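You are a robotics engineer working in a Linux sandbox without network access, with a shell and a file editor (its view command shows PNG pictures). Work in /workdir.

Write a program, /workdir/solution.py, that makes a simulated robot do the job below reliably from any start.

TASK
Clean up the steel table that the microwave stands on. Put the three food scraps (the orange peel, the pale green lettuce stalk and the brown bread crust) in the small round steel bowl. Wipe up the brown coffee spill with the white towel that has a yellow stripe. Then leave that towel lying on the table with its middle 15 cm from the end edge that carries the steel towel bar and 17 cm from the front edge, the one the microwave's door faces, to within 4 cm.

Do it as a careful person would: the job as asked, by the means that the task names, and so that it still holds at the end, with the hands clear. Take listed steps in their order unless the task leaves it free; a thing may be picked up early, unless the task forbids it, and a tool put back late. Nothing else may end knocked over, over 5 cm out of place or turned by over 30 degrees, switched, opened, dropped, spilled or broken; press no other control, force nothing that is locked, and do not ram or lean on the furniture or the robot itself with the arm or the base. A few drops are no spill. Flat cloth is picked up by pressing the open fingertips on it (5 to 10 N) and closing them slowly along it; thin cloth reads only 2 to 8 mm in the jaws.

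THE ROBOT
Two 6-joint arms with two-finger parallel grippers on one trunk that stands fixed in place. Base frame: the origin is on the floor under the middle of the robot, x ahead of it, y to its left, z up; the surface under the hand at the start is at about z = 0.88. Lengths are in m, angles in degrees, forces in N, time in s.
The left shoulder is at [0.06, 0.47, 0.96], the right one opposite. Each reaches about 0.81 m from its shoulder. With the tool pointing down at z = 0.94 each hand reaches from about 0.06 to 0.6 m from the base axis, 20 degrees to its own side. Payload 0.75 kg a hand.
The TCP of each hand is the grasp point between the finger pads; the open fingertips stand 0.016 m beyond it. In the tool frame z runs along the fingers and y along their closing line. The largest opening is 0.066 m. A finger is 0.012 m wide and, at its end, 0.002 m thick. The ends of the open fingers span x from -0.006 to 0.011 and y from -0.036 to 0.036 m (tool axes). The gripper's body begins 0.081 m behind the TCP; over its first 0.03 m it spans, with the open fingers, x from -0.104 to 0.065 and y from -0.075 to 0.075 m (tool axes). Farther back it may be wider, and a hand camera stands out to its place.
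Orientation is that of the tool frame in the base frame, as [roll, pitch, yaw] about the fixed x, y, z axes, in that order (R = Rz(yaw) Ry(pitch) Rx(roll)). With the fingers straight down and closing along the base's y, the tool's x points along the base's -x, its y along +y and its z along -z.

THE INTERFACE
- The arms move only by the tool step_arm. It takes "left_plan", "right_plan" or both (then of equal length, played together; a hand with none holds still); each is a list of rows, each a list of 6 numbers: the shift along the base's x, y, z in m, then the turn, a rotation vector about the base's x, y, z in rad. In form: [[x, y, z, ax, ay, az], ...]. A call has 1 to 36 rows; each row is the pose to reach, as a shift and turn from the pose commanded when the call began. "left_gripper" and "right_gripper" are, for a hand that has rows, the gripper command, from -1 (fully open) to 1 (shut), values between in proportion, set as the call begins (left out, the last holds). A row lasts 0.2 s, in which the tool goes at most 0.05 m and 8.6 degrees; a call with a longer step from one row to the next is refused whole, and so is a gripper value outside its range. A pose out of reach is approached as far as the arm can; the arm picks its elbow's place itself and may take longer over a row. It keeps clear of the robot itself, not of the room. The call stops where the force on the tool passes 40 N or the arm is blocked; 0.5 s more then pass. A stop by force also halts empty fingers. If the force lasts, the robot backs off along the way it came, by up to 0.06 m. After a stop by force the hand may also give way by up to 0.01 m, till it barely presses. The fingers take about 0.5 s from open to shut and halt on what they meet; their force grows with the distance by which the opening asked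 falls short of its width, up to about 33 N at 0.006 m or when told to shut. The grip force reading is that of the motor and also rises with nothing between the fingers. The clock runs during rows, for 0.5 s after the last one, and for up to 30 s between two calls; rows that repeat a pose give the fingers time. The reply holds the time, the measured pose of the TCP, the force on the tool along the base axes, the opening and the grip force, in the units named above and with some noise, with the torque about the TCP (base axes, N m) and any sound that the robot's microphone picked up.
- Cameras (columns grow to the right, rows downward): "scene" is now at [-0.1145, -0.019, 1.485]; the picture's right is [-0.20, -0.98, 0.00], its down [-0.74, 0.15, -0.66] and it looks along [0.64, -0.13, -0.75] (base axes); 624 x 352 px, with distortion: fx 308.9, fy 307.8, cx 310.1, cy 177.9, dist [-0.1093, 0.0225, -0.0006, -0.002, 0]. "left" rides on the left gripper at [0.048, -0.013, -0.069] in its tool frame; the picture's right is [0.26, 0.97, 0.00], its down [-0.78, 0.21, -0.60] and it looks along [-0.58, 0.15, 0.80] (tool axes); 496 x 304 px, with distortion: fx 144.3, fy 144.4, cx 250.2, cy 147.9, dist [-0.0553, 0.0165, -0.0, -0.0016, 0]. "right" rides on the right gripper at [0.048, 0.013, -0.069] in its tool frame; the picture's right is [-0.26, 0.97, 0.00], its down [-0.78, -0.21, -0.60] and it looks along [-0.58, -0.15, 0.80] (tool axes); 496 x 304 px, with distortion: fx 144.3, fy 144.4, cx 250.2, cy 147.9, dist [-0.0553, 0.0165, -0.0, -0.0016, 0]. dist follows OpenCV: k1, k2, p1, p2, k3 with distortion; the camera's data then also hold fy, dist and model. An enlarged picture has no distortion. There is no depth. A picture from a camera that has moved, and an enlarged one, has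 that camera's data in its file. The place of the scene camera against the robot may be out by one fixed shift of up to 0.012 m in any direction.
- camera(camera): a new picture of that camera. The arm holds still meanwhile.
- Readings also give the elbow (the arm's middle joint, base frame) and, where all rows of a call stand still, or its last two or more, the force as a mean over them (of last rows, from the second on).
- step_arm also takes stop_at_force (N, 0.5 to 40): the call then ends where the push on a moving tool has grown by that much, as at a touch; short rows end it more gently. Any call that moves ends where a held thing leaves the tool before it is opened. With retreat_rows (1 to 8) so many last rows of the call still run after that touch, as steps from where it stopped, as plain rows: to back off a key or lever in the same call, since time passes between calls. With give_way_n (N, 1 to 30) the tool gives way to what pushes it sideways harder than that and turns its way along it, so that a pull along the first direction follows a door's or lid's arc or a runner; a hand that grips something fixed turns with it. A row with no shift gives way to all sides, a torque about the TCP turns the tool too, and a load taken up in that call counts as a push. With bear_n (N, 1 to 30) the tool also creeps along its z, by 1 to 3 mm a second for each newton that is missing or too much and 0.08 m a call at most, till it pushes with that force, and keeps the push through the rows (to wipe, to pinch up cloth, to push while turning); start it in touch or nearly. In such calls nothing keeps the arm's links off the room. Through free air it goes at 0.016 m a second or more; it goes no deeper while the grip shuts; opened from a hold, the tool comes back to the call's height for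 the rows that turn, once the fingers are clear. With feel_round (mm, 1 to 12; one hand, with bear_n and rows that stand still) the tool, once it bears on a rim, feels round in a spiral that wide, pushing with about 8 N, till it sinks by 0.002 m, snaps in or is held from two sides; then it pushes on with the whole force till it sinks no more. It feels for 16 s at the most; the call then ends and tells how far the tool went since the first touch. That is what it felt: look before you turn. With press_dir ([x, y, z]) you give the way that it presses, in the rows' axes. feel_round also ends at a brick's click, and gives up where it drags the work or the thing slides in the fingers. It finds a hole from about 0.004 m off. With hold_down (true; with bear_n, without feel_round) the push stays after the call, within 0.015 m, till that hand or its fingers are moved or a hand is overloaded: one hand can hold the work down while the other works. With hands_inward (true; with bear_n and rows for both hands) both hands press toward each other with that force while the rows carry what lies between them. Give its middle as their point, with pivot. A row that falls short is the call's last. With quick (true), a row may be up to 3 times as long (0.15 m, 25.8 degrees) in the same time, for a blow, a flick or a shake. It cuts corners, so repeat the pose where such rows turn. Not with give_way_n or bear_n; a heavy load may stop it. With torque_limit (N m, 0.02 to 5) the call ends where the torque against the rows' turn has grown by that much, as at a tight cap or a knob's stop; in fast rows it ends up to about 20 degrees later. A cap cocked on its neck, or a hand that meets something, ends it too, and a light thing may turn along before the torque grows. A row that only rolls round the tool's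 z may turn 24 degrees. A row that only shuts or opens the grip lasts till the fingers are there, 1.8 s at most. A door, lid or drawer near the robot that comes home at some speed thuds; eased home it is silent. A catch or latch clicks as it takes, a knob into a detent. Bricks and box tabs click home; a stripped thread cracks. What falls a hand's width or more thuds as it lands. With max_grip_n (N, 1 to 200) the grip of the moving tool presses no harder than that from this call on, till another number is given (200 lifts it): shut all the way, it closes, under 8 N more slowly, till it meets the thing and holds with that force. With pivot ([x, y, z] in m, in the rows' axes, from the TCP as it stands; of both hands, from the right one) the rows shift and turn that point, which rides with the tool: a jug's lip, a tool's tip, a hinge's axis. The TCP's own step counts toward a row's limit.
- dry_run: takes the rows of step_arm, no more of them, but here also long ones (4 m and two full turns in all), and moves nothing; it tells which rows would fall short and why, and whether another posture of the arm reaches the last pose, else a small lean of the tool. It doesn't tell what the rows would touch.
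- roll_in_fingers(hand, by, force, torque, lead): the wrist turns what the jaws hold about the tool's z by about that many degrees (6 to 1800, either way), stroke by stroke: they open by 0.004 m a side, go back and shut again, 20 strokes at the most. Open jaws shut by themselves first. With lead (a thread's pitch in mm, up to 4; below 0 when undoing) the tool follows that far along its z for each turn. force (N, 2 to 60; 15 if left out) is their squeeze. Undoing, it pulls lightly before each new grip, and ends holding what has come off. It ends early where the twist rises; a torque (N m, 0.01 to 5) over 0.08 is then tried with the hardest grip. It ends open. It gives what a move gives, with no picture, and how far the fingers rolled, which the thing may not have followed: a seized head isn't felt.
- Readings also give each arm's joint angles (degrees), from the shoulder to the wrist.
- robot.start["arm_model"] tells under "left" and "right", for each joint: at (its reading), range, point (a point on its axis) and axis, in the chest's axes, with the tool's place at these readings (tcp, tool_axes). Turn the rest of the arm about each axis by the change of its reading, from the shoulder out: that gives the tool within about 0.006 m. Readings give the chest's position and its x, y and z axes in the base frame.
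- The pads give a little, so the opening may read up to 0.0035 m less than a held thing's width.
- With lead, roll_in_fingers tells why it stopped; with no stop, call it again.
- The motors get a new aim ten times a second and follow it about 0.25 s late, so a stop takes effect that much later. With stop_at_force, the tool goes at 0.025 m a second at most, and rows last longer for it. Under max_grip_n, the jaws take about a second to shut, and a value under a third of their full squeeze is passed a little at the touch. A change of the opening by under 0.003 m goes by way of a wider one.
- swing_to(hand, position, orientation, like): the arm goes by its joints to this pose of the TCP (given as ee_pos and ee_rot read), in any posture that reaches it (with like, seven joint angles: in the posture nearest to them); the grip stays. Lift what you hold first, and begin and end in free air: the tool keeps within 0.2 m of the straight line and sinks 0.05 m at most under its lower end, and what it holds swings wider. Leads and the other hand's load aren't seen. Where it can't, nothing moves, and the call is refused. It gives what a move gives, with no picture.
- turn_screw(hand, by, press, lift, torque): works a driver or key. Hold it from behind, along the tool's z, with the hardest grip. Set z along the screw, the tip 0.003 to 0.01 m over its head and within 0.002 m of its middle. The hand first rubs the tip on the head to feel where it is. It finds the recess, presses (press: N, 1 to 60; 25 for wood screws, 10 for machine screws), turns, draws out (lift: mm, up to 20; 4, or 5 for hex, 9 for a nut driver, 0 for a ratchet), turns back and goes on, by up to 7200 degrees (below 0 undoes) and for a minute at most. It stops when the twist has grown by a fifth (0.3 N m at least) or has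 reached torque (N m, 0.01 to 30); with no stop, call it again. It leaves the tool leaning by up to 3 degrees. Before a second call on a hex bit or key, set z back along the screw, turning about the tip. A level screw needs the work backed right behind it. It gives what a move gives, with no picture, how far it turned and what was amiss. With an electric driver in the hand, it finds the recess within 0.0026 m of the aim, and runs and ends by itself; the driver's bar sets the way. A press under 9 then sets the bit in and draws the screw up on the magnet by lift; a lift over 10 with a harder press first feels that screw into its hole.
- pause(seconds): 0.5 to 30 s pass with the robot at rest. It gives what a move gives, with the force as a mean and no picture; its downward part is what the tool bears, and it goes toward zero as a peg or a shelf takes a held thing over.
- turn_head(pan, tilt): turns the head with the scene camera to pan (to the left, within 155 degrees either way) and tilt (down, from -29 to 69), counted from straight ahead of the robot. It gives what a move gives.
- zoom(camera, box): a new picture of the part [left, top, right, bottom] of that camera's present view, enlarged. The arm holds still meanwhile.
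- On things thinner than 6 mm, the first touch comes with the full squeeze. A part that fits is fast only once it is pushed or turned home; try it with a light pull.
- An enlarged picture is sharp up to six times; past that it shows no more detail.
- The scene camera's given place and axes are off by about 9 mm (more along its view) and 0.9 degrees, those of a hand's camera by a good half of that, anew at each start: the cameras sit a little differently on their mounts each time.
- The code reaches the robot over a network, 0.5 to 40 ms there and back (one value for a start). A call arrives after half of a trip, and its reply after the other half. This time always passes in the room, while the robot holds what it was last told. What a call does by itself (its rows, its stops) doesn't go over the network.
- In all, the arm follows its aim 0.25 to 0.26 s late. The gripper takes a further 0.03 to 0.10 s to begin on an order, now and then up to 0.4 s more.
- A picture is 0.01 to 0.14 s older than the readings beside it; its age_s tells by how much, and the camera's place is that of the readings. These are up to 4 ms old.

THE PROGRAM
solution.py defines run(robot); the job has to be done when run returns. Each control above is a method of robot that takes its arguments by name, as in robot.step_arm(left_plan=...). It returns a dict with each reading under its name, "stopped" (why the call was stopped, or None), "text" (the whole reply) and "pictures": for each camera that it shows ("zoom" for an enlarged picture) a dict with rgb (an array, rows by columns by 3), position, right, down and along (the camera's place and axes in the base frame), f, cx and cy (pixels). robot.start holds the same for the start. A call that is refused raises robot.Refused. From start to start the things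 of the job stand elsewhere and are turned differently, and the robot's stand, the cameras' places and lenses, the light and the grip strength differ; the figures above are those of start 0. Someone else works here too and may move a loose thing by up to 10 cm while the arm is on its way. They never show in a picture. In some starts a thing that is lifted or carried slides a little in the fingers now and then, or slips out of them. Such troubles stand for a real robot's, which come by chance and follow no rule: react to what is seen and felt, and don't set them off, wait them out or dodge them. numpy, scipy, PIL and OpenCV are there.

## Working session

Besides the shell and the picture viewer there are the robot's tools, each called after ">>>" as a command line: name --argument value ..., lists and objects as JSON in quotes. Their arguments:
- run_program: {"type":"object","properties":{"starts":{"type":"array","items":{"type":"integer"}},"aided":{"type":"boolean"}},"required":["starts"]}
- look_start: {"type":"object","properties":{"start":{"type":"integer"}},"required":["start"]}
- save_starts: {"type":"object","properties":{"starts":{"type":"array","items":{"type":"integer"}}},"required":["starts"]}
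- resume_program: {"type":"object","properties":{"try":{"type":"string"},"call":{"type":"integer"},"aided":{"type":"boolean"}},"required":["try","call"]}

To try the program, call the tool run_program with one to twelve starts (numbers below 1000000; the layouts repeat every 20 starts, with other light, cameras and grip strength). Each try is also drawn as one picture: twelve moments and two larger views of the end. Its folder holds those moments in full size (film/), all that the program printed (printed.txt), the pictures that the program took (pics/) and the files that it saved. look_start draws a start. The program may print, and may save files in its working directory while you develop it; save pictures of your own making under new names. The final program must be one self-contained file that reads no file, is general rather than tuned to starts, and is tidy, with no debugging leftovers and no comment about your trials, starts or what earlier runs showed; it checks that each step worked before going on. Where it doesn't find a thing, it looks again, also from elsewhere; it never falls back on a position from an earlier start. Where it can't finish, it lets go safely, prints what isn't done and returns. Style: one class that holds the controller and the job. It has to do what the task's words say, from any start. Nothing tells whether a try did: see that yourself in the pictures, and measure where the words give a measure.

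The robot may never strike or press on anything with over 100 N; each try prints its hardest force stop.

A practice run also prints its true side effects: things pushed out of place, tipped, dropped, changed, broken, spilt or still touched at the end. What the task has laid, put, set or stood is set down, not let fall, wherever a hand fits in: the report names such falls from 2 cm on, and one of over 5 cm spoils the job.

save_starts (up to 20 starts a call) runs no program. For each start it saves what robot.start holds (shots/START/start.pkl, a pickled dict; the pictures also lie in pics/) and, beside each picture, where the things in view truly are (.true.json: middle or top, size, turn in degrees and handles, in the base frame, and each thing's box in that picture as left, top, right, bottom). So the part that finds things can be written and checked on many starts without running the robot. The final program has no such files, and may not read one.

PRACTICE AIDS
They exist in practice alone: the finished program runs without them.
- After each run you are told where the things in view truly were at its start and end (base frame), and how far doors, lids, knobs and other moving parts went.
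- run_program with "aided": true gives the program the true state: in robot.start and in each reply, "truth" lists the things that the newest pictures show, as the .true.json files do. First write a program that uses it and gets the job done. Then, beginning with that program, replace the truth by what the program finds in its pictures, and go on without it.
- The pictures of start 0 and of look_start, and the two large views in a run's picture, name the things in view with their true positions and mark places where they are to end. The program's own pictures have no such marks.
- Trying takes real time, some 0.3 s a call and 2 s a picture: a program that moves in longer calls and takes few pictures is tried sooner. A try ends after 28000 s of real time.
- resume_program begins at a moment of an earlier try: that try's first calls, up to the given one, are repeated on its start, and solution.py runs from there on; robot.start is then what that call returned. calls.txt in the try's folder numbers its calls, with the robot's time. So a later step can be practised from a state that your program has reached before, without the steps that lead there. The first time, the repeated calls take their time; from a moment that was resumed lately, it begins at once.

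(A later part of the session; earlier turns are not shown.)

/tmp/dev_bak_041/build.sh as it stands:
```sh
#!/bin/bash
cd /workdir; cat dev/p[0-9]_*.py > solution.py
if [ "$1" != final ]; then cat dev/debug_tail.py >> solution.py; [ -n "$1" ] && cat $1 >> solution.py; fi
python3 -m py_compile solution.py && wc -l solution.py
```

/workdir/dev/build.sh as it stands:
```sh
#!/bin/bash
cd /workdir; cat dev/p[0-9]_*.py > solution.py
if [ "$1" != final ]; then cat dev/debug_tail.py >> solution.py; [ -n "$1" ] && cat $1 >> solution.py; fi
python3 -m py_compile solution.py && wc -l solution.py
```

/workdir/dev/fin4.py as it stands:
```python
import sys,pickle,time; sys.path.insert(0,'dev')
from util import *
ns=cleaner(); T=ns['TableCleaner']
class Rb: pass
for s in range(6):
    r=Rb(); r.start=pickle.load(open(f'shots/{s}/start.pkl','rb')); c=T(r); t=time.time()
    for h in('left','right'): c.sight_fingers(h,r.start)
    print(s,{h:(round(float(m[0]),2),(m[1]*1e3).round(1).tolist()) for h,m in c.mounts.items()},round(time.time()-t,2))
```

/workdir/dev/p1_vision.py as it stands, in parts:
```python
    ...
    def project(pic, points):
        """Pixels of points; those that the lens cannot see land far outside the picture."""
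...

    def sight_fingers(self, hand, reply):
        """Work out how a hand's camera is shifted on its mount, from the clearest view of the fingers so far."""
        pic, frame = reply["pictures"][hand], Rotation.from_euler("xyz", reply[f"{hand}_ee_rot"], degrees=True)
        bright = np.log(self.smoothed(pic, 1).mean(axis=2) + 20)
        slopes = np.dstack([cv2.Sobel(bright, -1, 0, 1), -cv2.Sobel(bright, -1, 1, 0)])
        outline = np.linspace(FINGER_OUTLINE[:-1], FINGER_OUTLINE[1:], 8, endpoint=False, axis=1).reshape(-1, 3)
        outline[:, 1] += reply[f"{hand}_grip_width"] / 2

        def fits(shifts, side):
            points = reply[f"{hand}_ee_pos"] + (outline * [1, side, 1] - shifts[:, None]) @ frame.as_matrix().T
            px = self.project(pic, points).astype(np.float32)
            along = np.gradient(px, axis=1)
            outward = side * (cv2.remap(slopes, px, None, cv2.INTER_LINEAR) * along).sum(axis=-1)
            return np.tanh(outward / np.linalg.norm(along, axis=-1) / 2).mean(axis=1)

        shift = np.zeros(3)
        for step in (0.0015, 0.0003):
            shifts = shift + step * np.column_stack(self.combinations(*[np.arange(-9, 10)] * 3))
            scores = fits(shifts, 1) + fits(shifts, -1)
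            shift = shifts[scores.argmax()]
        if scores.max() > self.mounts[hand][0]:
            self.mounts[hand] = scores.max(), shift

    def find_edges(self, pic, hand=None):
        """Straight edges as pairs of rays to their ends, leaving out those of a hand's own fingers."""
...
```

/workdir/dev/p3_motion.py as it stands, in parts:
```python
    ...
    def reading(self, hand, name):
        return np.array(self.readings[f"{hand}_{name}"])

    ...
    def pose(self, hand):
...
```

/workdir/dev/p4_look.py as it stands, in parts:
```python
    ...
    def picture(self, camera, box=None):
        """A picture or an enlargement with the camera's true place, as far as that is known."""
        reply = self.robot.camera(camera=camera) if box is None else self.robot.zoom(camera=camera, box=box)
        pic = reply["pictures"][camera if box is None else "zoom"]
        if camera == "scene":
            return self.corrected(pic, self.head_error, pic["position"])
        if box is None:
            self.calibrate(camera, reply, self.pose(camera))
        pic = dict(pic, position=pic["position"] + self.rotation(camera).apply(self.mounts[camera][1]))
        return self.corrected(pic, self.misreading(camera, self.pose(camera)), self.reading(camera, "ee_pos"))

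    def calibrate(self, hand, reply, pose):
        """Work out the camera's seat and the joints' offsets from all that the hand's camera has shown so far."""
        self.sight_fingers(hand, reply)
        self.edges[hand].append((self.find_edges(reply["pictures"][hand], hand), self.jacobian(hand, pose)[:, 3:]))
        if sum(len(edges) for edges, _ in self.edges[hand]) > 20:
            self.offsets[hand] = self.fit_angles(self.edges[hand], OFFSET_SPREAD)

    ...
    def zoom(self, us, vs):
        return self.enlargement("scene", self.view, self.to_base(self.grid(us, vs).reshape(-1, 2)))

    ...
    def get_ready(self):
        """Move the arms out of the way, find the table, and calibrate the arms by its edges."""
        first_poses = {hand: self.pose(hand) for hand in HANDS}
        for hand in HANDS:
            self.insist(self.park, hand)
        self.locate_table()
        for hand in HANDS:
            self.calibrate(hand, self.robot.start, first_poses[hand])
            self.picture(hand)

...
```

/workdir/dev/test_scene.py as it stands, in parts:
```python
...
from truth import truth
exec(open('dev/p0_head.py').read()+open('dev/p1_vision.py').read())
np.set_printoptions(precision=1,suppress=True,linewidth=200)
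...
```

>>> run_program --starts '[777,717,737,757,718,738,758,711,706,703,712,715]' --aided true

```text
start 777: the program ran to its end; ended at 17 s after 8 calls; force stops 0; side effects: none; picture: runs/042_start777/film.png
truly, at the start (base frame, m): orange peel middle [0.523, -0.049, 0.887], turned -171.0 degrees; soup bowl middle [0.701, 0.106, 0.906], turned 138.0 degrees; lettuce stalk middle [0.528, -0.137, 0.888], turned 31.0 degrees; bread crust middle [0.721, -0.148, 0.889], turned -41.0 degrees; yellow-striped bar towel middle [0.425, -0.208, 0.884], its own corners [[0.415, -0.094, 0.881], [0.409, -0.098, 0.883], [0.414, -0.102, 0.884], [0.42, -0.104, 0.885]], 26% lying open
truly, at the end (base frame, m): orange peel middle [0.523, -0.049, 0.887], turned -171.0 degrees; soup bowl middle [0.701, 0.106, 0.906], turned 138.0 degrees; lettuce stalk middle [0.528, -0.137, 0.888], turned 31.0 degrees; bread crust middle [0.721, -0.148, 0.889], turned -41.0 degrees; yellow-striped bar towel middle [0.425, -0.208, 0.884], its own corners [[0.415, -0.094, 0.881], [0.409, -0.098, 0.883], [0.414, -0.102, 0.884], [0.42, -0.104, 0.885]], 26% lying open
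st recent call last):
  File "solution.py", line 1597, in run
    try: c.run()
         ~~~~~^^
  File "solution.py", line 1520, in run
    self.get_ready()
    ~~~~~~~~~~~~~~^^
  File "solution.py", line 1029, in get_ready
    self.picture(hand)
    ~~~~~~~~~~~~^^^^^^
  File "solution.py", line 968, in picture
    self.calibrate(camera, reply, self.pose(camera))
    ~~~~~~~~~~~~~~^^^^^^^^^^^^^^^^^^^^^^^^^^^^^^^^^^
  File "solution.py", line 1573, in g
    try: r=f(self,*a,**k)
           ~^^^^^^^^^^^^^
  File "solution.py", line 974, in calibrate
    self.sight_fingers(hand, reply)
    ~~~~~~~~~~~~~~~~~~^^^^^^^^^^^^^
  File "solution.py", line 189, in sight_fingers
    pic, frame = reply["pictures"][hand], Rotation.from_euler("xyz", reply[f"{hand}_ee_rot"], degrees=True)
                                                                     ~~~~~^^^^^^^^^^^^^^^^^^
KeyError: 'left_ee_rot'

real 24 sim 16.4 calls 8

start 717: the program ran to its end; ended at 16 s after 8 calls; force stops 0; side effects: none; picture: runs/042_start717/film.png
truly, at the start (base frame, m): orange peel middle [0.523, -0.049, 0.887], turned -171.0 degrees; soup bowl middle [0.701, 0.106, 0.906], turned 138.0 degrees; lettuce stalk middle [0.528, -0.137, 0.888], turned 31.0 degrees; bread crust middle [0.721, -0.148, 0.889], turned -41.0 degrees; yellow-striped bar towel middle [0.425, -0.208, 0.884], its own corners [[0.415, -0.094, 0.881], [0.409, -0.098, 0.883], [0.414, -0.102, 0.884], [0.42, -0.104, 0.885]], 26% lying open; microwave time dial middle [0.76, -0.178, 1.037], turned to 0.0 degrees (shut 0.0, open 330.0)
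truly, at the end (base frame, m): orange peel middle [0.523, -0.049, 0.887], turned -171.0 degrees; soup bowl middle [0.701, 0.106, 0.906], turned 138.0 degrees; lettuce stalk middle [0.528, -0.137, 0.888], turned 31.0 degrees; bread crust middle [0.721, -0.148, 0.889], turned -41.0 degrees; yellow-striped bar towel middle [0.425, -0.208, 0.884], its own corners [[0.415, -0.094, 0.881], [0.409, -0.098, 0.883], [0.414, -0.102, 0.884], [0.42, -0.104, 0.885]], 26% lying open
truly, parts that move: microwave time dial turns from 0 (shut) to 330 (open) degrees: 0 at the start, 0 to 0 on the way, 0 at the end
st recent call last):
  File "solution.py", line 1597, in run
    try: c.run()
         ~~~~~^^
  File "solution.py", line 1520, in run
    self.get_ready()
    ~~~~~~~~~~~~~~^^
  File "solution.py", line 1029, in get_ready
    self.picture(hand)
    ~~~~~~~~~~~~^^^^^^
  File "solution.py", line 968, in picture
    self.calibrate(camera, reply, self.pose(camera))
    ~~~~~~~~~~~~~~^^^^^^^^^^^^^^^^^^^^^^^^^^^^^^^^^^
  File "solution.py", line 1573, in g
    try: r=f(self,*a,**k)
           ~^^^^^^^^^^^^^
  File "solution.py", line 974, in calibrate
    self.sight_fingers(hand, reply)
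    ~~~~~~~~~~~~~~~~~~^^^^^^^^^^^^^
  File "solution.py", line 189, in sight_fingers
    pic, frame = reply["pictures"][hand], Rotation.from_euler("xyz", reply[f"{hand}_ee_rot"], degrees=True)
                                                                     ~~~~~^^^^^^^^^^^^^^^^^^
KeyError: 'left_ee_rot'

real 25 sim 15.7 calls 8

start 737: the program ran to its end; ended at 13 s after 8 calls; force stops 0; side effects: none; picture: runs/042_start737/film.png
truly, at the start (base frame, m): orange peel middle [0.523, -0.049, 0.887], turned -171.0 degrees; soup bowl middle [0.701, 0.106, 0.906], turned 138.0 degrees; lettuce stalk middle [0.528, -0.137, 0.888], turned 31.0 degrees; bread crust middle [0.721, -0.148, 0.889], turned -41.0 degrees; yellow-striped bar towel middle [0.425, -0.208, 0.884], its own corners [[0.415, -0.094, 0.881], [0.409, -0.098, 0.883], [0.414, -0.102, 0.884], [0.42, -0.104, 0.885]], 26% lying open
truly, at the end (base frame, m): orange peel middle [0.523, -0.049, 0.887], turned -171.0 degrees; soup bowl middle [0.701, 0.106, 0.906], turned 138.0 degrees; lettuce stalk middle [0.528, -0.137, 0.888], turned 31.0 degrees; bread crust middle [0.721, -0.148, 0.889], turned -41.0 degrees; yellow-striped bar towel middle [0.425, -0.208, 0.884], its own corners [[0.415, -0.094, 0.881], [0.409, -0.098, 0.883], [0.414, -0.102, 0.884], [0.42, -0.104, 0.885]], 26% lying open
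st recent call last):
  File "solution.py", line 1597, in run
    try: c.run()
         ~~~~~^^
  File "solution.py", line 1520, in run
    self.get_ready()
    ~~~~~~~~~~~~~~^^
  File "solution.py", line 1029, in get_ready
    self.picture(hand)
    ~~~~~~~~~~~~^^^^^^
  File "solution.py", line 968, in picture
    self.calibrate(camera, reply, self.pose(camera))
    ~~~~~~~~~~~~~~^^^^^^^^^^^^^^^^^^^^^^^^^^^^^^^^^^
  File "solution.py", line 1573, in g
    try: r=f(self,*a,**k)
           ~^^^^^^^^^^^^^
  File "solution.py", line 974, in calibrate
    self.sight_fingers(hand, reply)
    ~~~~~~~~~~~~~~~~~~^^^^^^^^^^^^^
  File "solution.py", line 189, in sight_fingers
    pic, frame = reply["pictures"][hand], Rotation.from_euler("xyz", reply[f"{hand}_ee_rot"], degrees=True)
                                                                     ~~~~~^^^^^^^^^^^^^^^^^^
KeyError: 'left_ee_rot'

real 20 sim 12.9 calls 8

start 757: the program ran to its end; ended at 18 s after 8 calls; force stops 0; side effects: none; picture: runs/042_start757/film.png
truly, at the start (base frame, m): orange peel middle [0.523, -0.049, 0.887], turned -171.0 degrees; soup bowl middle [0.701, 0.106, 0.906], turned 138.0 degrees; lettuce stalk middle [0.528, -0.137, 0.888], turned 31.0 degrees; bread crust middle [0.721, -0.148, 0.889], turned -41.0 degrees; yellow-striped bar towel middle [0.425, -0.208, 0.884], its own corners [[0.415, -0.094, 0.881], [0.409, -0.098, 0.883], [0.414, -0.102, 0.884], [0.42, -0.104, 0.885]], 26% lying open
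truly, at the end (base frame, m): orange peel middle [0.523, -0.049, 0.887], turned -171.0 degrees; soup bowl middle [0.701, 0.106, 0.906], turned 138.0 degrees; lettuce stalk middle [0.528, -0.137, 0.888], turned 31.0 degrees; bread crust middle [0.721, -0.148, 0.889], turned -41.0 degrees; yellow-striped bar towel middle [0.425, -0.208, 0.884], its own corners [[0.415, -0.094, 0.881], [0.409, -0.098, 0.883], [0.414, -0.102, 0.884], [0.42, -0.104, 0.885]], 26% lying open
st recent call last):
  File "solution.py", line 1597, in run
    try: c.run()
         ~~~~~^^
  File "solution.py", line 1520, in run
    self.get_ready()
    ~~~~~~~~~~~~~~^^
  File "solution.py", line 1029, in get_ready
    self.picture(hand)
    ~~~~~~~~~~~~^^^^^^
  File "solution.py", line 968, in picture
    self.calibrate(camera, reply, self.pose(camera))
    ~~~~~~~~~~~~~~^^^^^^^^^^^^^^^^^^^^^^^^^^^^^^^^^^
  File "solution.py", line 1573, in g
    try: r=f(self,*a,**k)
           ~^^^^^^^^^^^^^
  File "solution.py", line 974, in calibrate
    self.sight_fingers(hand, reply)
    ~~~~~~~~~~~~~~~~~~^^^^^^^^^^^^^
  File "solution.py", line 189, in sight_fingers
    pic, frame = reply["pictures"][hand], Rotation.from_euler("xyz", reply[f"{hand}_ee_rot"], degrees=True)
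                                                                     ~~~~~^^^^^^^^^^^^^^^^^^
KeyError: 'left_ee_rot'

real 27 sim 17.2 calls 8

start 718: the program ran to its end; ended at 13 s after 8 calls; force stops 0; side effects: none; picture: runs/042_start718/film.png
truly, at the start (base frame, m): orange peel middle [0.322, -0.192, 0.887], turned 24.0 degrees; soup bowl middle [0.4, 0.09, 0.906], turned 85.0 degrees; lettuce stalk middle [0.406, -0.179, 0.888], turned -43.0 degrees; bread crust middle [0.539, 0.063, 0.889], turned 55.0 degrees; yellow-striped bar towel middle [0.348, -0.297, 0.884], its own corners [[0.26, -0.223, 0.881], [0.259, -0.23, 0.883], [0.265, -0.23, 0.884], [0.271, -0.226, 0.885]], 26% lying open; oil bottle lid middle [0.43, 0.63, 1.083], turned -90.0 degrees; hot sauce bottle lid middle [0.5, 0.53, 1.083], turned -90.0 degrees; oil bottle middle [0.43, 0.63, 0.984], turned -90.0 degrees; hot sauce bottle middle [0.5, 0.53, 0.984], turned -90.0 degrees; microwave time dial middle [0.563, -0.038, 1.037], turned to 0.0 degrees (shut 0.0, open 330.0); microwave start button middle [0.572, -0.06, 0.929], slid to -0.0 (shut 0.0, open 0.002); microwave door middle [0.588, 0.206, 1.031], turned to 0.0 degrees (shut 0.0, open 100.0); dip cup middle [0.37, 0.8, 0.898], turned -90.0 degrees; microwave stop button middle [0.572, -0.016, 0.929], slid to -0.0 (shut 0.0, open 0.002)
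truly, at the end (base frame, m): orange peel middle [0.322, -0.192, 0.887], turned 24.0 degrees; soup bowl middle [0.4, 0.09, 0.906], turned 85.0 degrees; lettuce stalk middle [0.406, -0.179, 0.888], turned -43.0 degrees; bread crust middle [0.539, 0.063, 0.889], turned 55.0 degrees; yellow-striped bar towel middle [0.348, -0.297, 0.884], its own corners [[0.26, -0.223, 0.881], [0.259, -0.23, 0.883], [0.265, -0.23, 0.884], [0.271, -0.226, 0.885]], 26% lying open; oil bottle lid middle [0.43, 0.63, 1.083], turned -90.0 degrees; oil bottle middle [0.43, 0.63, 0.984], turned -90.0 degrees; dip cup middle [0.37, 0.8, 0.898], turned -90.0 degrees; hot sauce bottle lid middle [0.5, 0.53, 1.083], turned -90.0 degrees; dip cup middle [0.37, 0.9, 0.898], turned -90.0 degrees; hot sauce bottle middle [0.5, 0.53, 0.984], turned -90.0 degrees
truly, parts that move: microwave time dial turns from 0 (shut) to 330 (open) degrees: 0 at the start, 0 to 0 on the way, 0 at the end; microwave start button slides from 0 (shut) to 2 (open) mm: -0 at the start, -0 to -0 on the way, -0 at the end; microwave door turns from 0 (shut) to 100 (open) degrees: 0 at the start, 0 to 0 on the way, 0 at the end; microwave stop button slides from 0 (shut) to 2 (open) mm: -0 at the start, -0 to -0 on the way, -0 at the end
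st recent call last):
  File "solution.py", line 1597, in run
    try: c.run()
         ~~~~~^^
  File "solution.py", line 1520, in run
    self.get_ready()
    ~~~~~~~~~~~~~~^^
  File "solution.py", line 1029, in get_ready
    self.picture(hand)
    ~~~~~~~~~~~~^^^^^^
  File "solution.py", line 968, in picture
    self.calibrate(camera, reply, self.pose(camera))
    ~~~~~~~~~~~~~~^^^^^^^^^^^^^^^^^^^^^^^^^^^^^^^^^^
  File "solution.py", line 1573, in g
    try: r=f(self,*a,**k)
           ~^^^^^^^^^^^^^
  File "solution.py", line 974, in calibrate
    self.sight_fingers(hand, reply)
    ~~~~~~~~~~~~~~~~~~^^^^^^^^^^^^^
  File "solution.py", line 189, in sight_fingers
    pic, frame = reply["pictures"][hand], Rotation.from_euler("xyz", reply[f"{hand}_ee_rot"], degrees=True)
                                                                     ~~~~~^^^^^^^^^^^^^^^^^^
KeyError: 'left_ee_rot'

real 20 sim 12.5 calls 8

start 738: the program ran to its end; ended at 13 s after 8 calls; force stops 0; side effects: none; picture: runs/042_start738/film.png
truly, at the start (base frame, m): orange peel middle [0.322, -0.192, 0.887], turned 24.0 degrees; soup bowl middle [0.4, 0.09, 0.906], turned 85.0 degrees; lettuce stalk middle [0.406, -0.179, 0.888], turned -43.0 degrees; bread crust middle [0.539, 0.063, 0.889], turned 55.0 degrees; yellow-striped bar towel middle [0.348, -0.297, 0.884], its own corners [[0.26, -0.223, 0.881], [0.259, -0.23, 0.883], [0.265, -0.23, 0.884], [0.27, -0.226, 0.885]], 26% lying open; hot sauce bottle lid middle [0.5, 0.53, 1.083], turned -90.0 degrees; oil bottle lid middle [0.43, 0.63, 1.083], turned -90.0 degrees; hot sauce bottle middle [0.5, 0.53, 0.984], turned -90.0 degrees; oil bottle middle [0.43, 0.63, 0.984], turned -90.0 degrees; microwave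 door middle [0.588, 0.206, 1.031], turned to 0.0 degrees (shut 0.0, open 100.0); microwave time dial middle [0.563, -0.039, 1.037], turned to 0.0 degrees (shut 0.0, open 330.0); microwave start button middle [0.572, -0.061, 0.929], slid to -0.0 (shut 0.0, open 0.002); dip cup middle [0.37, 0.8, 0.898], turned -90.0 degrees; microwave stop button middle [0.572, -0.017, 0.929], slid to -0.0 (shut 0.0, open 0.002)
truly, at the end (base frame, m): orange peel middle [0.322, -0.192, 0.887], turned 24.0 degrees; soup bowl middle [0.4, 0.09, 0.906], turned 85.0 degrees; lettuce stalk middle [0.406, -0.179, 0.888], turned -43.0 degrees; bread crust middle [0.539, 0.063, 0.889], turned 55.0 degrees; yellow-striped bar towel middle [0.348, -0.297, 0.884], its own corners [[0.26, -0.223, 0.881], [0.259, -0.23, 0.883], [0.265, -0.23, 0.884], [0.27, -0.226, 0.885]], 26% lying open; oil bottle lid middle [0.43, 0.63, 1.083], turned -90.0 degrees; oil bottle middle [0.43, 0.63, 0.984], turned -90.0 degrees; dip cup middle [0.37, 0.8, 0.898], turned -90.0 degrees; hot sauce bottle lid middle [0.5, 0.53, 1.083], turned -90.0 degrees; dip cup middle [0.37, 0.9, 0.898], turned -90.0 degrees; hot sauce bottle middle [0.5, 0.53, 0.984], turned -90.0 degrees
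truly, parts that move: microwave door turns from 0 (shut) to 100 (open) degrees: 0 at the start, 0 to 0 on the way, 0 at the end; microwave time dial turns from 0 (shut) to 330 (open) degrees: 0 at the start, 0 to 0 on the way, 0 at the end; microwave start button slides from 0 (shut) to 2 (open) mm: -0 at the start, -0 to -0 on the way, -0 at the end; microwave stop button slides from 0 (shut) to 2 (open) mm: -0 at the start, -0 to -0 on the way, -0 at the end
st recent call last):
  File "solution.py", line 1597, in run
    try: c.run()
         ~~~~~^^
  File "solution.py", line 1520, in run
    self.get_ready()
    ~~~~~~~~~~~~~~^^
  File "solution.py", line 1029, in get_ready
    self.picture(hand)
    ~~~~~~~~~~~~^^^^^^
  File "solution.py", line 968, in picture
    self.calibrate(camera, reply, self.pose(camera))
    ~~~~~~~~~~~~~~^^^^^^^^^^^^^^^^^^^^^^^^^^^^^^^^^^
  File "solution.py", line 1573, in g
    try: r=f(self,*a,**k)
           ~^^^^^^^^^^^^^
  File "solution.py", line 974, in calibrate
    self.sight_fingers(hand, reply)
    ~~~~~~~~~~~~~~~~~~^^^^^^^^^^^^^
  File "solution.py", line 189, in sight_fingers
    pic, frame = reply["pictures"][hand], Rotation.from_euler("xyz", reply[f"{hand}_ee_rot"], degrees=True)
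                                                                     ~~~~~^^^^^^^^^^^^^^^^^^
KeyError: 'left_ee_rot'

real 19 sim 12.1 calls 8

start 758: the program ran to its end; ended at 14 s after 8 calls; force stops 0; side effects: none; picture: runs/042_start758/film.png
truly, at the start (base frame, m): orange peel middle [0.322, -0.192, 0.887], turned 24.0 degrees; soup bowl middle [0.4, 0.09, 0.906], turned 85.0 degrees; lettuce stalk middle [0.406, -0.179, 0.888], turned -43.0 degrees; bread crust middle [0.539, 0.063, 0.889], turned 55.0 degrees; yellow-striped bar towel middle [0.348, -0.297, 0.884], its own corners [[0.26, -0.223, 0.881], [0.259, -0.23, 0.883], [0.265, -0.23, 0.884], [0.271, -0.226, 0.885]], 26% lying open; hot sauce bottle lid middle [0.5, 0.53, 1.083], turned -90.0 degrees; oil bottle lid middle [0.43, 0.63, 1.083], turned -90.0 degrees; hot sauce bottle middle [0.5, 0.53, 0.984], turned -90.0 degrees; oil bottle middle [0.43, 0.63, 0.984], turned -90.0 degrees; microwave door middle [0.588, 0.206, 1.031], turned to 0.0 degrees (shut 0.0, open 100.0); microwave time dial middle [0.563, -0.038, 1.037], turned to 0.0 degrees (shut 0.0, open 330.0); microwave start button middle [0.572, -0.06, 0.929], slid to -0.0 (shut 0.0, open 0.002); dip cup middle [0.37, 0.8, 0.898], turned -90.0 degrees; microwave stop button middle [0.572, -0.016, 0.929], slid to -0.0 (shut 0.0, open 0.002)
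truly, at the end (base frame, m): orange peel middle [0.322, -0.192, 0.887], turned 24.0 degrees; soup bowl middle [0.4, 0.09, 0.906], turned 85.0 degrees; lettuce stalk middle [0.406, -0.179, 0.888], turned -43.0 degrees; bread crust middle [0.539, 0.063, 0.889], turned 55.0 degrees; yellow-striped bar towel middle [0.348, -0.297, 0.884], its own corners [[0.26, -0.223, 0.881], [0.259, -0.23, 0.883], [0.265, -0.23, 0.884], [0.271, -0.226, 0.885]], 26% lying open; oil bottle lid middle [0.43, 0.63, 1.083], turned -90.0 degrees; oil bottle middle [0.43, 0.63, 0.984], turned -90.0 degrees; dip cup middle [0.37, 0.8, 0.898], turned -90.0 degrees; hot sauce bottle lid middle [0.5, 0.53, 1.083], turned -90.0 degrees; dip cup middle [0.37, 0.9, 0.898], turned -90.0 degrees; hot sauce bottle middle [0.5, 0.53, 0.984], turned -90.0 degrees
truly, parts that move: microwave door turns from 0 (shut) to 100 (open) degrees: 0 at the start, 0 to 0 on the way, 0 at the end; microwave time dial turns from 0 (shut) to 330 (open) degrees: 0 at the start, 0 to 0 on the way, 0 at the end; microwave start button slides from 0 (shut) to 2 (open) mm: -0 at the start, -0 to -0 on the way, -0 at the end; microwave stop button slides from 0 (shut) to 2 (open) mm: -0 at the start, -0 to -0 on the way, -0 at the end
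st recent call last):
  File "solution.py", line 1597, in run
    try: c.run()
         ~~~~~^^
  File "solution.py", line 1520, in run
    self.get_ready()
    ~~~~~~~~~~~~~~^^
  File "solution.py", line 1029, in get_ready
    self.picture(hand)
    ~~~~~~~~~~~~^^^^^^
  File "solution.py", line 968, in picture
    self.calibrate(camera, reply, self.pose(camera))
    ~~~~~~~~~~~~~~^^^^^^^^^^^^^^^^^^^^^^^^^^^^^^^^^^
  File "solution.py", line 1573, in g
    try: r=f(self,*a,**k)
           ~^^^^^^^^^^^^^
  File "solution.py", line 974, in calibrate
    self.sight_fingers(hand, reply)
    ~~~~~~~~~~~~~~~~~~^^^^^^^^^^^^^
  File "solution.py", line 189, in sight_fingers
    pic, frame = reply["pictures"][hand], Rotation.from_euler("xyz", reply[f"{hand}_ee_rot"], degrees=True)
                                                                     ~~~~~^^^^^^^^^^^^^^^^^^
KeyError: 'left_ee_rot'

real 20 sim 12.9 calls 8

start 711: the program ran to its end; ended at 13 s after 8 calls; force stops 0; side effects: none; picture: runs/042_start711/film.png
truly, at the start (base frame, m): orange peel middle [0.265, 0.458, 0.887], turned 117.0 degrees; soup bowl middle [0.345, 0.6, 0.906], turned -55.0 degrees; lettuce stalk middle [0.48, 0.421, 0.888], turned -69.0 degrees; bread crust middle [0.526, 0.568, 0.889], turned -102.0 degrees; yellow-striped bar towel middle [0.348, 0.303, 0.884], its own corners [[0.26, 0.377, 0.881], [0.259, 0.37, 0.883], [0.265, 0.37, 0.884], [0.271, 0.374, 0.885]], 26% lying open; microwave time dial middle [0.563, 0.561, 1.037], turned to 0.0 degrees (shut 0.0, open 330.0)
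truly, at the end (base frame, m): orange peel middle [0.265, 0.458, 0.887], turned 117.0 degrees; soup bowl middle [0.345, 0.6, 0.906], turned -55.0 degrees; lettuce stalk middle [0.48, 0.421, 0.888], turned -69.0 degrees; bread crust middle [0.526, 0.568, 0.889], turned -102.0 degrees; yellow-striped bar towel middle [0.348, 0.303, 0.884], its own corners [[0.26, 0.377, 0.881], [0.259, 0.37, 0.883], [0.265, 0.37, 0.884], [0.271, 0.374, 0.885]], 26% lying open; microwave table top [0.618, 0.61, 0.88], turned -90.0 degrees; microwave time dial middle [0.563, 0.561, 1.037], turned to 0.0 degrees (shut 0.0, open 330.0)
truly, parts that move: microwave time dial turns from 0 (shut) to 330 (open) degrees: 0 at the start, 0 to 0 on the way, 0 at the end
st recent call last):
  File "solution.py", line 1597, in run
    try: c.run()
         ~~~~~^^
  File "solution.py", line 1520, in run
    self.get_ready()
    ~~~~~~~~~~~~~~^^
  File "solution.py", line 1029, in get_ready
    self.picture(hand)
    ~~~~~~~~~~~~^^^^^^
  File "solution.py", line 968, in picture
    self.calibrate(camera, reply, self.pose(camera))
    ~~~~~~~~~~~~~~^^^^^^^^^^^^^^^^^^^^^^^^^^^^^^^^^^
  File "solution.py", line 1573, in g
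    try: r=f(self,*a,**k)
           ~^^^^^^^^^^^^^
  File "solution.py", line 974, in calibrate
    self.sight_fingers(hand, reply)
    ~~~~~~~~~~~~~~~~~~^^^^^^^^^^^^^
  File "solution.py", line 189, in sight_fingers
    pic, frame = reply["pictures"][hand], Rotation.from_euler("xyz", reply[f"{hand}_ee_rot"], degrees=True)
                                                                     ~~~~~^^^^^^^^^^^^^^^^^^
KeyError: 'left_ee_rot'

real 20 sim 12.5 calls 8

start 706: the program ran to its end; ended at 15 s after 8 calls; force stops 0; side effects: none; picture: runs/042_start706/film.png
truly, at the start (base frame, m): orange peel middle [0.267, -0.054, 0.887], turned -14.0 degrees; soup bowl middle [0.396, 0.18, 0.906], turned 167.0 degrees; lettuce stalk middle [0.427, -0.058, 0.888], turned 31.0 degrees; bread crust middle [0.503, 0.041, 0.889], turned 132.0 degrees; yellow-striped bar towel middle [0.348, -0.297, 0.884], its own corners [[0.26, -0.223, 0.881], [0.259, -0.23, 0.883], [0.265, -0.23, 0.884], [0.271, -0.226, 0.885]], 26% lying open; hot sauce bottle lid middle [0.5, 0.53, 1.083], turned -90.0 degrees; oil bottle lid middle [0.43, 0.63, 1.083], turned -90.0 degrees; hot sauce bottle middle [0.5, 0.53, 0.984], turned -90.0 degrees; oil bottle middle [0.43, 0.63, 0.984], turned -90.0 degrees; microwave time dial middle [0.563, -0.038, 1.037], turned to 0.0 degrees (shut 0.0, open 330.0); microwave door middle [0.588, 0.206, 1.031], turned to 0.0 degrees (shut 0.0, open 100.0); microwave start button middle [0.572, -0.06, 0.929], slid to -0.0 (shut 0.0, open 0.002); microwave stop button middle [0.572, -0.016, 0.929], slid to -0.0 (shut 0.0, open 0.002); dip cup middle [0.37, 0.8, 0.898], turned -90.0 degrees
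truly, at the end (base frame, m): orange peel middle [0.267, -0.054, 0.887], turned -14.0 degrees; soup bowl middle [0.396, 0.18, 0.906], turned 167.0 degrees; lettuce stalk middle [0.427, -0.058, 0.888], turned 31.0 degrees; bread crust middle [0.503, 0.041, 0.889], turned 132.0 degrees; yellow-striped bar towel middle [0.348, -0.297, 0.884], its own corners [[0.26, -0.223, 0.881], [0.259, -0.23, 0.883], [0.265, -0.23, 0.884], [0.271, -0.226, 0.885]], 26% lying open; oil bottle lid middle [0.43, 0.63, 1.083], turned -90.0 degrees; oil bottle middle [0.43, 0.63, 0.984], turned -90.0 degrees; dip cup middle [0.37, 0.8, 0.898], turned -90.0 degrees; dip cup middle [0.37, 0.9, 0.898], turned -90.0 degrees; hot sauce bottle lid middle [0.5, 0.53, 1.083], turned -90.0 degrees; hot sauce bottle middle [0.5, 0.53, 0.984], turned -90.0 degrees
truly, parts that move: microwave time dial turns from 0 (shut) to 330 (open) degrees: 0 at the start, 0 to 0 on the way, 0 at the end; microwave door turns from 0 (shut) to 100 (open) degrees: 0 at the start, 0 to 0 on the way, 0 at the end; microwave start button slides from 0 (shut) to 2 (open) mm: -0 at the start, -0 to -0 on the way, -0 at the end; microwave stop button slides from 0 (shut) to 2 (open) mm: -0 at the start, -0 to -0 on the way, -0 at the end
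st recent call last):
  File "solution.py", line 1597, in run
    try: c.run()
         ~~~~~^^
  File "solution.py", line 1520, in run
    self.get_ready()
    ~~~~~~~~~~~~~~^^
  File "solution.py", line 1029, in get_ready
    self.picture(hand)
    ~~~~~~~~~~~~^^^^^^
  File "solution.py", line 968, in picture
    self.calibrate(camera, reply, self.pose(camera))
    ~~~~~~~~~~~~~~^^^^^^^^^^^^^^^^^^^^^^^^^^^^^^^^^^
  File "solution.py", line 1573, in g
    try: r=f(self,*a,**k)
           ~^^^^^^^^^^^^^
  File "solution.py", line 974, in calibrate
    self.sight_fingers(hand, reply)
    ~~~~~~~~~~~~~~~~~~^^^^^^^^^^^^^
  File "solution.py", line 189, in sight_fingers
    pic, frame = reply["pictures"][hand], Rotation.from_euler("xyz", reply[f"{hand}_ee_rot"], degrees=True)
                                                                     ~~~~~^^^^^^^^^^^^^^^^^^
KeyError: 'left_ee_rot'

real 21 sim 14.1 calls 8

start 703: the program ran to its end; ended at 12 s after 8 calls; force stops 0; side effects: none; picture: runs/042_start703/film.png
truly, at the start (base frame, m): orange peel middle [0.439, -0.126, 0.887], turned -43.0 degrees; soup bowl middle [0.573, -0.065, 0.906], turned 69.0 degrees; lettuce stalk middle [0.534, -0.252, 0.888], turned -2.0 degrees; bread crust middle [0.692, -0.272, 0.889], turned 61.0 degrees; yellow-striped bar towel middle [0.39, -0.314, 0.884], its own corners [[0.38, -0.2, 0.881], [0.374, -0.204, 0.883], [0.379, -0.208, 0.884], [0.385, -0.21, 0.885]], 26% lying open; microwave time dial middle [0.724, -0.284, 1.037], turned to 0.0 degrees (shut 0.0, open 330.0); microwave start button middle [0.715, -0.305, 0.929], slid to -0.0 (shut 0.0, open 0.002)
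truly, at the end (base frame, m): orange peel middle [0.439, -0.126, 0.887], turned -43.0 degrees; soup bowl middle [0.573, -0.065, 0.906], turned 69.0 degrees; lettuce stalk middle [0.534, -0.252, 0.888], turned -2.0 degrees; bread crust middle [0.692, -0.272, 0.889], turned 61.0 degrees; yellow-striped bar towel middle [0.39, -0.314, 0.884], its own corners [[0.38, -0.2, 0.881], [0.374, -0.204, 0.883], [0.379, -0.208, 0.884], [0.385, -0.21, 0.885]], 26% lying open
truly, parts that move: microwave time dial turns from 0 (shut) to 330 (open) degrees: 0 at the start, 0 to 0 on the way, 0 at the end; microwave start button slides from 0 (shut) to 2 (open) mm: -0 at the start, -0 to -0 on the way, -0 at the end
st recent call last):
  File "solution.py", line 1597, in run
    try: c.run()
         ~~~~~^^
  File "solution.py", line 1520, in run
    self.get_ready()
    ~~~~~~~~~~~~~~^^
  File "solution.py", line 1029, in get_ready
    self.picture(hand)
    ~~~~~~~~~~~~^^^^^^
  File "solution.py", line 968, in picture
    self.calibrate(camera, reply, self.pose(camera))
    ~~~~~~~~~~~~~~^^^^^^^^^^^^^^^^^^^^^^^^^^^^^^^^^^
  File "solution.py", line 1573, in g
    try: r=f(self,*a,**k)
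           ~^^^^^^^^^^^^^
  File "solution.py", line 974, in calibrate
    self.sight_fingers(hand, reply)
    ~~~~~~~~~~~~~~~~~~^^^^^^^^^^^^^
  File "solution.py", line 189, in sight_fingers
    pic, frame = reply["pictures"][hand], Rotation.from_euler("xyz", reply[f"{hand}_ee_rot"], degrees=True)
                                                                     ~~~~~^^^^^^^^^^^^^^^^^^
KeyError: 'left_ee_rot'

real 18 sim 11.8 calls 8

start 712: the program ran to its end; ended at 13 s after 8 calls; force stops 0; side effects: none; picture: runs/042_start712/film.png
truly, at the start (base frame, m): orange peel middle [0.319, -0.197, 0.887], turned -8.0 degrees; soup bowl middle [0.467, 0.045, 0.906], turned 169.0 degrees; lettuce stalk middle [0.402, -0.209, 0.888], turned -24.0 degrees; bread crust middle [0.56, -0.131, 0.889], turned 134.0 degrees; yellow-striped bar towel middle [0.398, -0.347, 0.884], its own corners [[0.31, -0.273, 0.881], [0.309, -0.28, 0.883], [0.315, -0.28, 0.884], [0.32, -0.276, 0.885]], 26% lying open; oil bottle lid middle [0.48, 0.58, 1.083], turned -90.0 degrees; hot sauce bottle lid middle [0.55, 0.48, 1.083], turned -90.0 degrees; oil bottle middle [0.48, 0.58, 0.984], turned -90.0 degrees; hot sauce bottle middle [0.55, 0.48, 0.984], turned -90.0 degrees; dip cup middle [0.42, 0.75, 0.898], turned -90.0 degrees; microwave time dial middle [0.613, -0.089, 1.037], turned to 0.0 degrees (shut 0.0, open 330.0); microwave door middle [0.638, 0.156, 1.031], turned to 0.0 degrees (shut 0.0, open 100.0); microwave start button middle [0.622, -0.111, 0.929], slid to -0.0 (shut 0.0, open 0.002); dip cup middle [0.42, 0.85, 0.898], turned -90.0 degrees
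truly, at the end (base frame, m): orange peel middle [0.319, -0.197, 0.887], turned -8.0 degrees; soup bowl middle [0.467, 0.045, 0.906], turned 169.0 degrees; lettuce stalk middle [0.402, -0.209, 0.888], turned -24.0 degrees; bread crust middle [0.56, -0.131, 0.889], turned 134.0 degrees; yellow-striped bar towel middle [0.398, -0.347, 0.884], its own corners [[0.31, -0.273, 0.881], [0.309, -0.28, 0.883], [0.315, -0.28, 0.884], [0.32, -0.276, 0.885]], 26% lying open; oil bottle lid middle [0.48, 0.58, 1.083], turned -90.0 degrees; dip cup middle [0.42, 0.75, 0.898], turned -90.0 degrees; oil bottle middle [0.48, 0.58, 0.984], turned -90.0 degrees; dip cup middle [0.42, 0.85, 0.898], turned -90.0 degrees
truly, parts that move: microwave time dial turns from 0 (shut) to 330 (open) degrees: 0 at the start, 0 to 0 on the way, 0 at the end; microwave door turns from 0 (shut) to 100 (open) degrees: 0 at the start, 0 to 0 on the way, 0 at the end; microwave start button slides from 0 (shut) to 2 (open) mm: -0 at the start, -0 to -0 on the way, -0 at the end
st recent call last):
  File "solution.py", line 1597, in run
    try: c.run()
         ~~~~~^^
  File "solution.py", line 1520, in run
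    self.get_ready()
    ~~~~~~~~~~~~~~^^
  File "solution.py", line 1029, in get_ready
    self.picture(hand)
    ~~~~~~~~~~~~^^^^^^
  File "solution.py", line 968, in picture
    self.calibrate(camera, reply, self.pose(camera))
    ~~~~~~~~~~~~~~^^^^^^^^^^^^^^^^^^^^^^^^^^^^^^^^^^
  File "solution.py", line 1573, in g
    try: r=f(self,*a,**k)
           ~^^^^^^^^^^^^^
  File "solution.py", line 974, in calibrate
    self.sight_fingers(hand, reply)
    ~~~~~~~~~~~~~~~~~~^^^^^^^^^^^^^
  File "solution.py", line 189, in sight_fingers
    pic, frame = reply["pictures"][hand], Rotation.from_euler("xyz", reply[f"{hand}_ee_rot"], degrees=True)
                                                                     ~~~~~^^^^^^^^^^^^^^^^^^
KeyError: 'left_ee_rot'

real 19 sim 12.0 calls 8

start 715: the program ran to its end; ended at 12 s after 8 calls; force stops 0; side effects: none; picture: runs/042_start715/film.png
truly, at the start (base frame, m): orange peel middle [0.461, -0.085, 0.887], turned -104.0 degrees; soup bowl middle [0.6, 0.012, 0.906], turned -61.0 degrees; lettuce stalk middle [0.616, -0.17, 0.888], turned -140.0 degrees; bread crust middle [0.667, -0.339, 0.889], turned -122.0 degrees; yellow-striped bar towel middle [0.39, -0.244, 0.884], its own corners [[0.38, -0.129, 0.881], [0.374, -0.133, 0.883], [0.379, -0.138, 0.884], [0.385, -0.139, 0.885]], 26% lying open; microwave time dial middle [0.724, -0.213, 1.037], turned to 0.0 degrees (shut 0.0, open 330.0); microwave start button middle [0.715, -0.235, 0.929], slid to -0.0 (shut 0.0, open 0.002); microwave stop button middle [0.746, -0.204, 0.929], slid to -0.0 (shut 0.0, open 0.002)
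truly, at the end (base frame, m): orange peel middle [0.461, -0.085, 0.887], turned -104.0 degrees; soup bowl middle [0.6, 0.012, 0.906], turned -61.0 degrees; lettuce stalk middle [0.616, -0.17, 0.888], turned -140.0 degrees; bread crust middle [0.667, -0.339, 0.889], turned -122.0 degrees; yellow-striped bar towel middle [0.39, -0.244, 0.884], its own corners [[0.38, -0.129, 0.881], [0.374, -0.133, 0.883], [0.379, -0.138, 0.884], [0.385, -0.139, 0.885]], 26% lying open
truly, parts that move: microwave time dial turns from 0 (shut) to 330 (open) degrees: 0 at the start, 0 to 0 on the way, 0 at the end; microwave start button slides from 0 (shut) to 2 (open) mm: -0 at the start, -0 to -0 on the way, -0 at the end; microwave stop button slides from 0 (shut) to 2 (open) mm: -0 at the start, -0 to -0 on the way, -0 at the end
st recent call last):
  File "solution.py", line 1597, in run
    try: c.run()
         ~~~~~^^
  File "solution.py", line 1520, in run
    self.get_ready()
    ~~~~~~~~~~~~~~^^
  File "solution.py", line 1029, in get_ready
    self.picture(hand)
    ~~~~~~~~~~~~^^^^^^
  File "solution.py", line 968, in picture
    self.calibrate(camera, reply, self.pose(camera))
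    ~~~~~~~~~~~~~~^^^^^^^^^^^^^^^^^^^^^^^^^^^^^^^^^^
  File "solution.py", line 1573, in g
    try: r=f(self,*a,**k)
           ~^^^^^^^^^^^^^
  File "solution.py", line 974, in calibrate
    self.sight_fingers(hand, reply)
    ~~~~~~~~~~~~~~~~~~^^^^^^^^^^^^^
  File "solution.py", line 189, in sight_fingers
    pic, frame = reply["pictures"][hand], Rotation.from_euler("xyz", reply[f"{hand}_ee_rot"], degrees=True)
                                                                     ~~~~~^^^^^^^^^^^^^^^^^^
KeyError: 'left_ee_rot'

real 18 sim 11.0 calls 8
```

```bash
cd /workdir; python3 - <<'E'
import sys; sys.path.insert(0,'dev'); from ed import sub
sub('p1_vision.py','''    def sight_fingers(self, hand, reply):
        """Work out how a hand's camera is shifted on its mount, from the clearest view of the fingers so far."""
        pic, frame = reply["pictures"][hand], Rotation.from_euler("xyz", reply[f"{hand}_ee_rot"], degrees=True)
''','''    def sight_fingers(self, hand, pic):
        """Work out how a hand's camera is shifted on its mount, from the clearest view of the fingers so far."""
        start = self.robot.start
        frame = Rotation.from_euler("xyz", start[f"{hand}_ee_rot"], degrees=True).as_matrix()
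''')
sub('p1_vision.py','''reply[f"{hand}_grip_width"] / 2''','''self.reading(hand, "grip_width") / 2''')
sub('p1_vision.py','''            points = reply[f"{hand}_ee_pos"] + (outline * [1, side, 1] - shifts[:, None]) @ frame.as_matrix().T
            px = self.project(pic, points).astype(np.float32)
''','''            points = start[f"{hand}_ee_pos"] + (outline * [1, side, 1] - shifts[:, None]) @ frame.T
            px = self.project(start["pictures"][hand], points).astype(np.float32)
''')
sub('p4_look.py','''        reply = self.robot.camera(camera=camera) if box is None else self.robot.zoom(camera=camera, box=box)
        pic = reply["pictures"][camera if box is None else "zoom"]
''','''        if box is None:
            pic = self.robot.camera(camera=camera)["pictures"][camera]
        else:
            pic = self.robot.zoom(camera=camera, box=box)["pictures"]["zoom"]
''')
sub('p4_look.py','self.calibrate(camera, reply, self.pose(camera))','self.calibrate(camera, pic, self.pose(camera))')
sub('p4_look.py','def calibrate(self, hand, reply, pose):','def calibrate(self, hand, pic, pose):')
sub('p4_look.py','self.sight_fingers(hand, reply)','self.sight_fingers(hand, pic)')
sub('p4_look.py','self.find_edges(reply["pictures"][hand], hand)','self.find_edges(pic, hand)')
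sub('p4_look.py','self.calibrate(hand, self.robot.start, first_poses[hand])','self.calibrate(hand, self.robot.start["pictures"][hand], first_poses[hand])')
E
sed -i 's/c.sight_fingers(h,r.start)/c.sight_fingers(h,r.start["pictures"][h])/' dev/fin4.py; python3 dev/fin4.py; awk 'length>120' dev/p[0-9]_*.py; dev/build.sh
```

```text
0 {'left': (1.39, [-3.3, -0.3, 7.2]), 'right': (1.83, [-5.7, -0.6, 4.8])} 0.16
1 {'left': (1.87, [0.0, 1.8, -1.8]), 'right': (1.86, [4.8, 3.6, -4.5])} 0.16
2 {'left': (1.76, [-8.7, 3.9, 6.3]), 'right': (1.83, [9.0, 0.0, -8.4])} 0.15
3 {'left': (1.56, [-4.5, 1.5, 2.4]), 'right': (1.88, [1.8, -1.8, 0.9])} 0.15
4 {'left': (1.75, [-2.1, -5.1, 1.8]), 'right': (1.82, [-1.5, 3.0, -1.2])} 0.15
5 {'left': (1.85, [-0.3, 2.7, -0.3]), 'right': (1.89, [-1.8, -6.9, 10.8])} 0.15
1602 solution.py
```

>>> run_program --starts '[777]' --aided true

```text
start 777: the program ran to its end; ended at 424 s after 267 calls; force stops 0; side effects: none; picture: runs/043_start777/film.png
truly, at the start (base frame, m): orange peel middle [0.523, -0.049, 0.887], turned -171.0 degrees; soup bowl middle [0.701, 0.106, 0.906], turned 138.0 degrees; lettuce stalk middle [0.528, -0.137, 0.888], turned 31.0 degrees; bread crust middle [0.721, -0.148, 0.889], turned -41.0 degrees; yellow-striped bar towel middle [0.425, -0.208, 0.884], its own corners [[0.415, -0.094, 0.881], [0.409, -0.098, 0.883], [0.414, -0.102, 0.884], [0.42, -0.104, 0.885]], 26% lying open
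truly, at the end (base frame, m): orange peel middle [0.663, 0.08, 0.9], turned 137.0 degrees; soup bowl middle [0.684, 0.101, 0.906], turned 146.0 degrees; lettuce stalk middle [0.686, 0.108, 0.897], turned 145.0 degrees; bread crust middle [0.666, 0.086, 0.915], turned 56.0 degrees; yellow-striped bar towel middle [0.48, -0.216, 0.884], its own corners [[0.494, -0.104, 0.881], [0.488, -0.107, 0.883], [0.492, -0.111, 0.884], [0.494, -0.114, 0.886]], 27% lying open; microwave table top [0.833, -0.182, 0.88], turned -135.0 degrees
truly, parts that move: microwave time dial turns from 0 (shut) to 330 (open) degrees: 0 at the start, 0 to 0 on the way, 0 at the end; microwave start button slides from 0 (shut) to 2 (open) mm: -0 at the start, -0 to -0 on the way, -0 at the end; microwave stop button slides from 0 (shut) to 2 (open) mm: -0 at the start, -0 to -0 on the way, -0 at the end; microwave door turns from 0 (shut) to 100 (open) degrees: 0 at the start, 0 to 0 on the way, 0 at the end; microwave turntable turns from 0 (shut) to 90 (open) degrees: 0 at the start, 0 to 0 on the way, 0 at the end
Done: putting the scraps in the bowl.
Done: leaving the bowl in its place.
Done: wiping up the spill.
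Done: laying the towel in its place.
real 755 sim 423.5 calls 267
```

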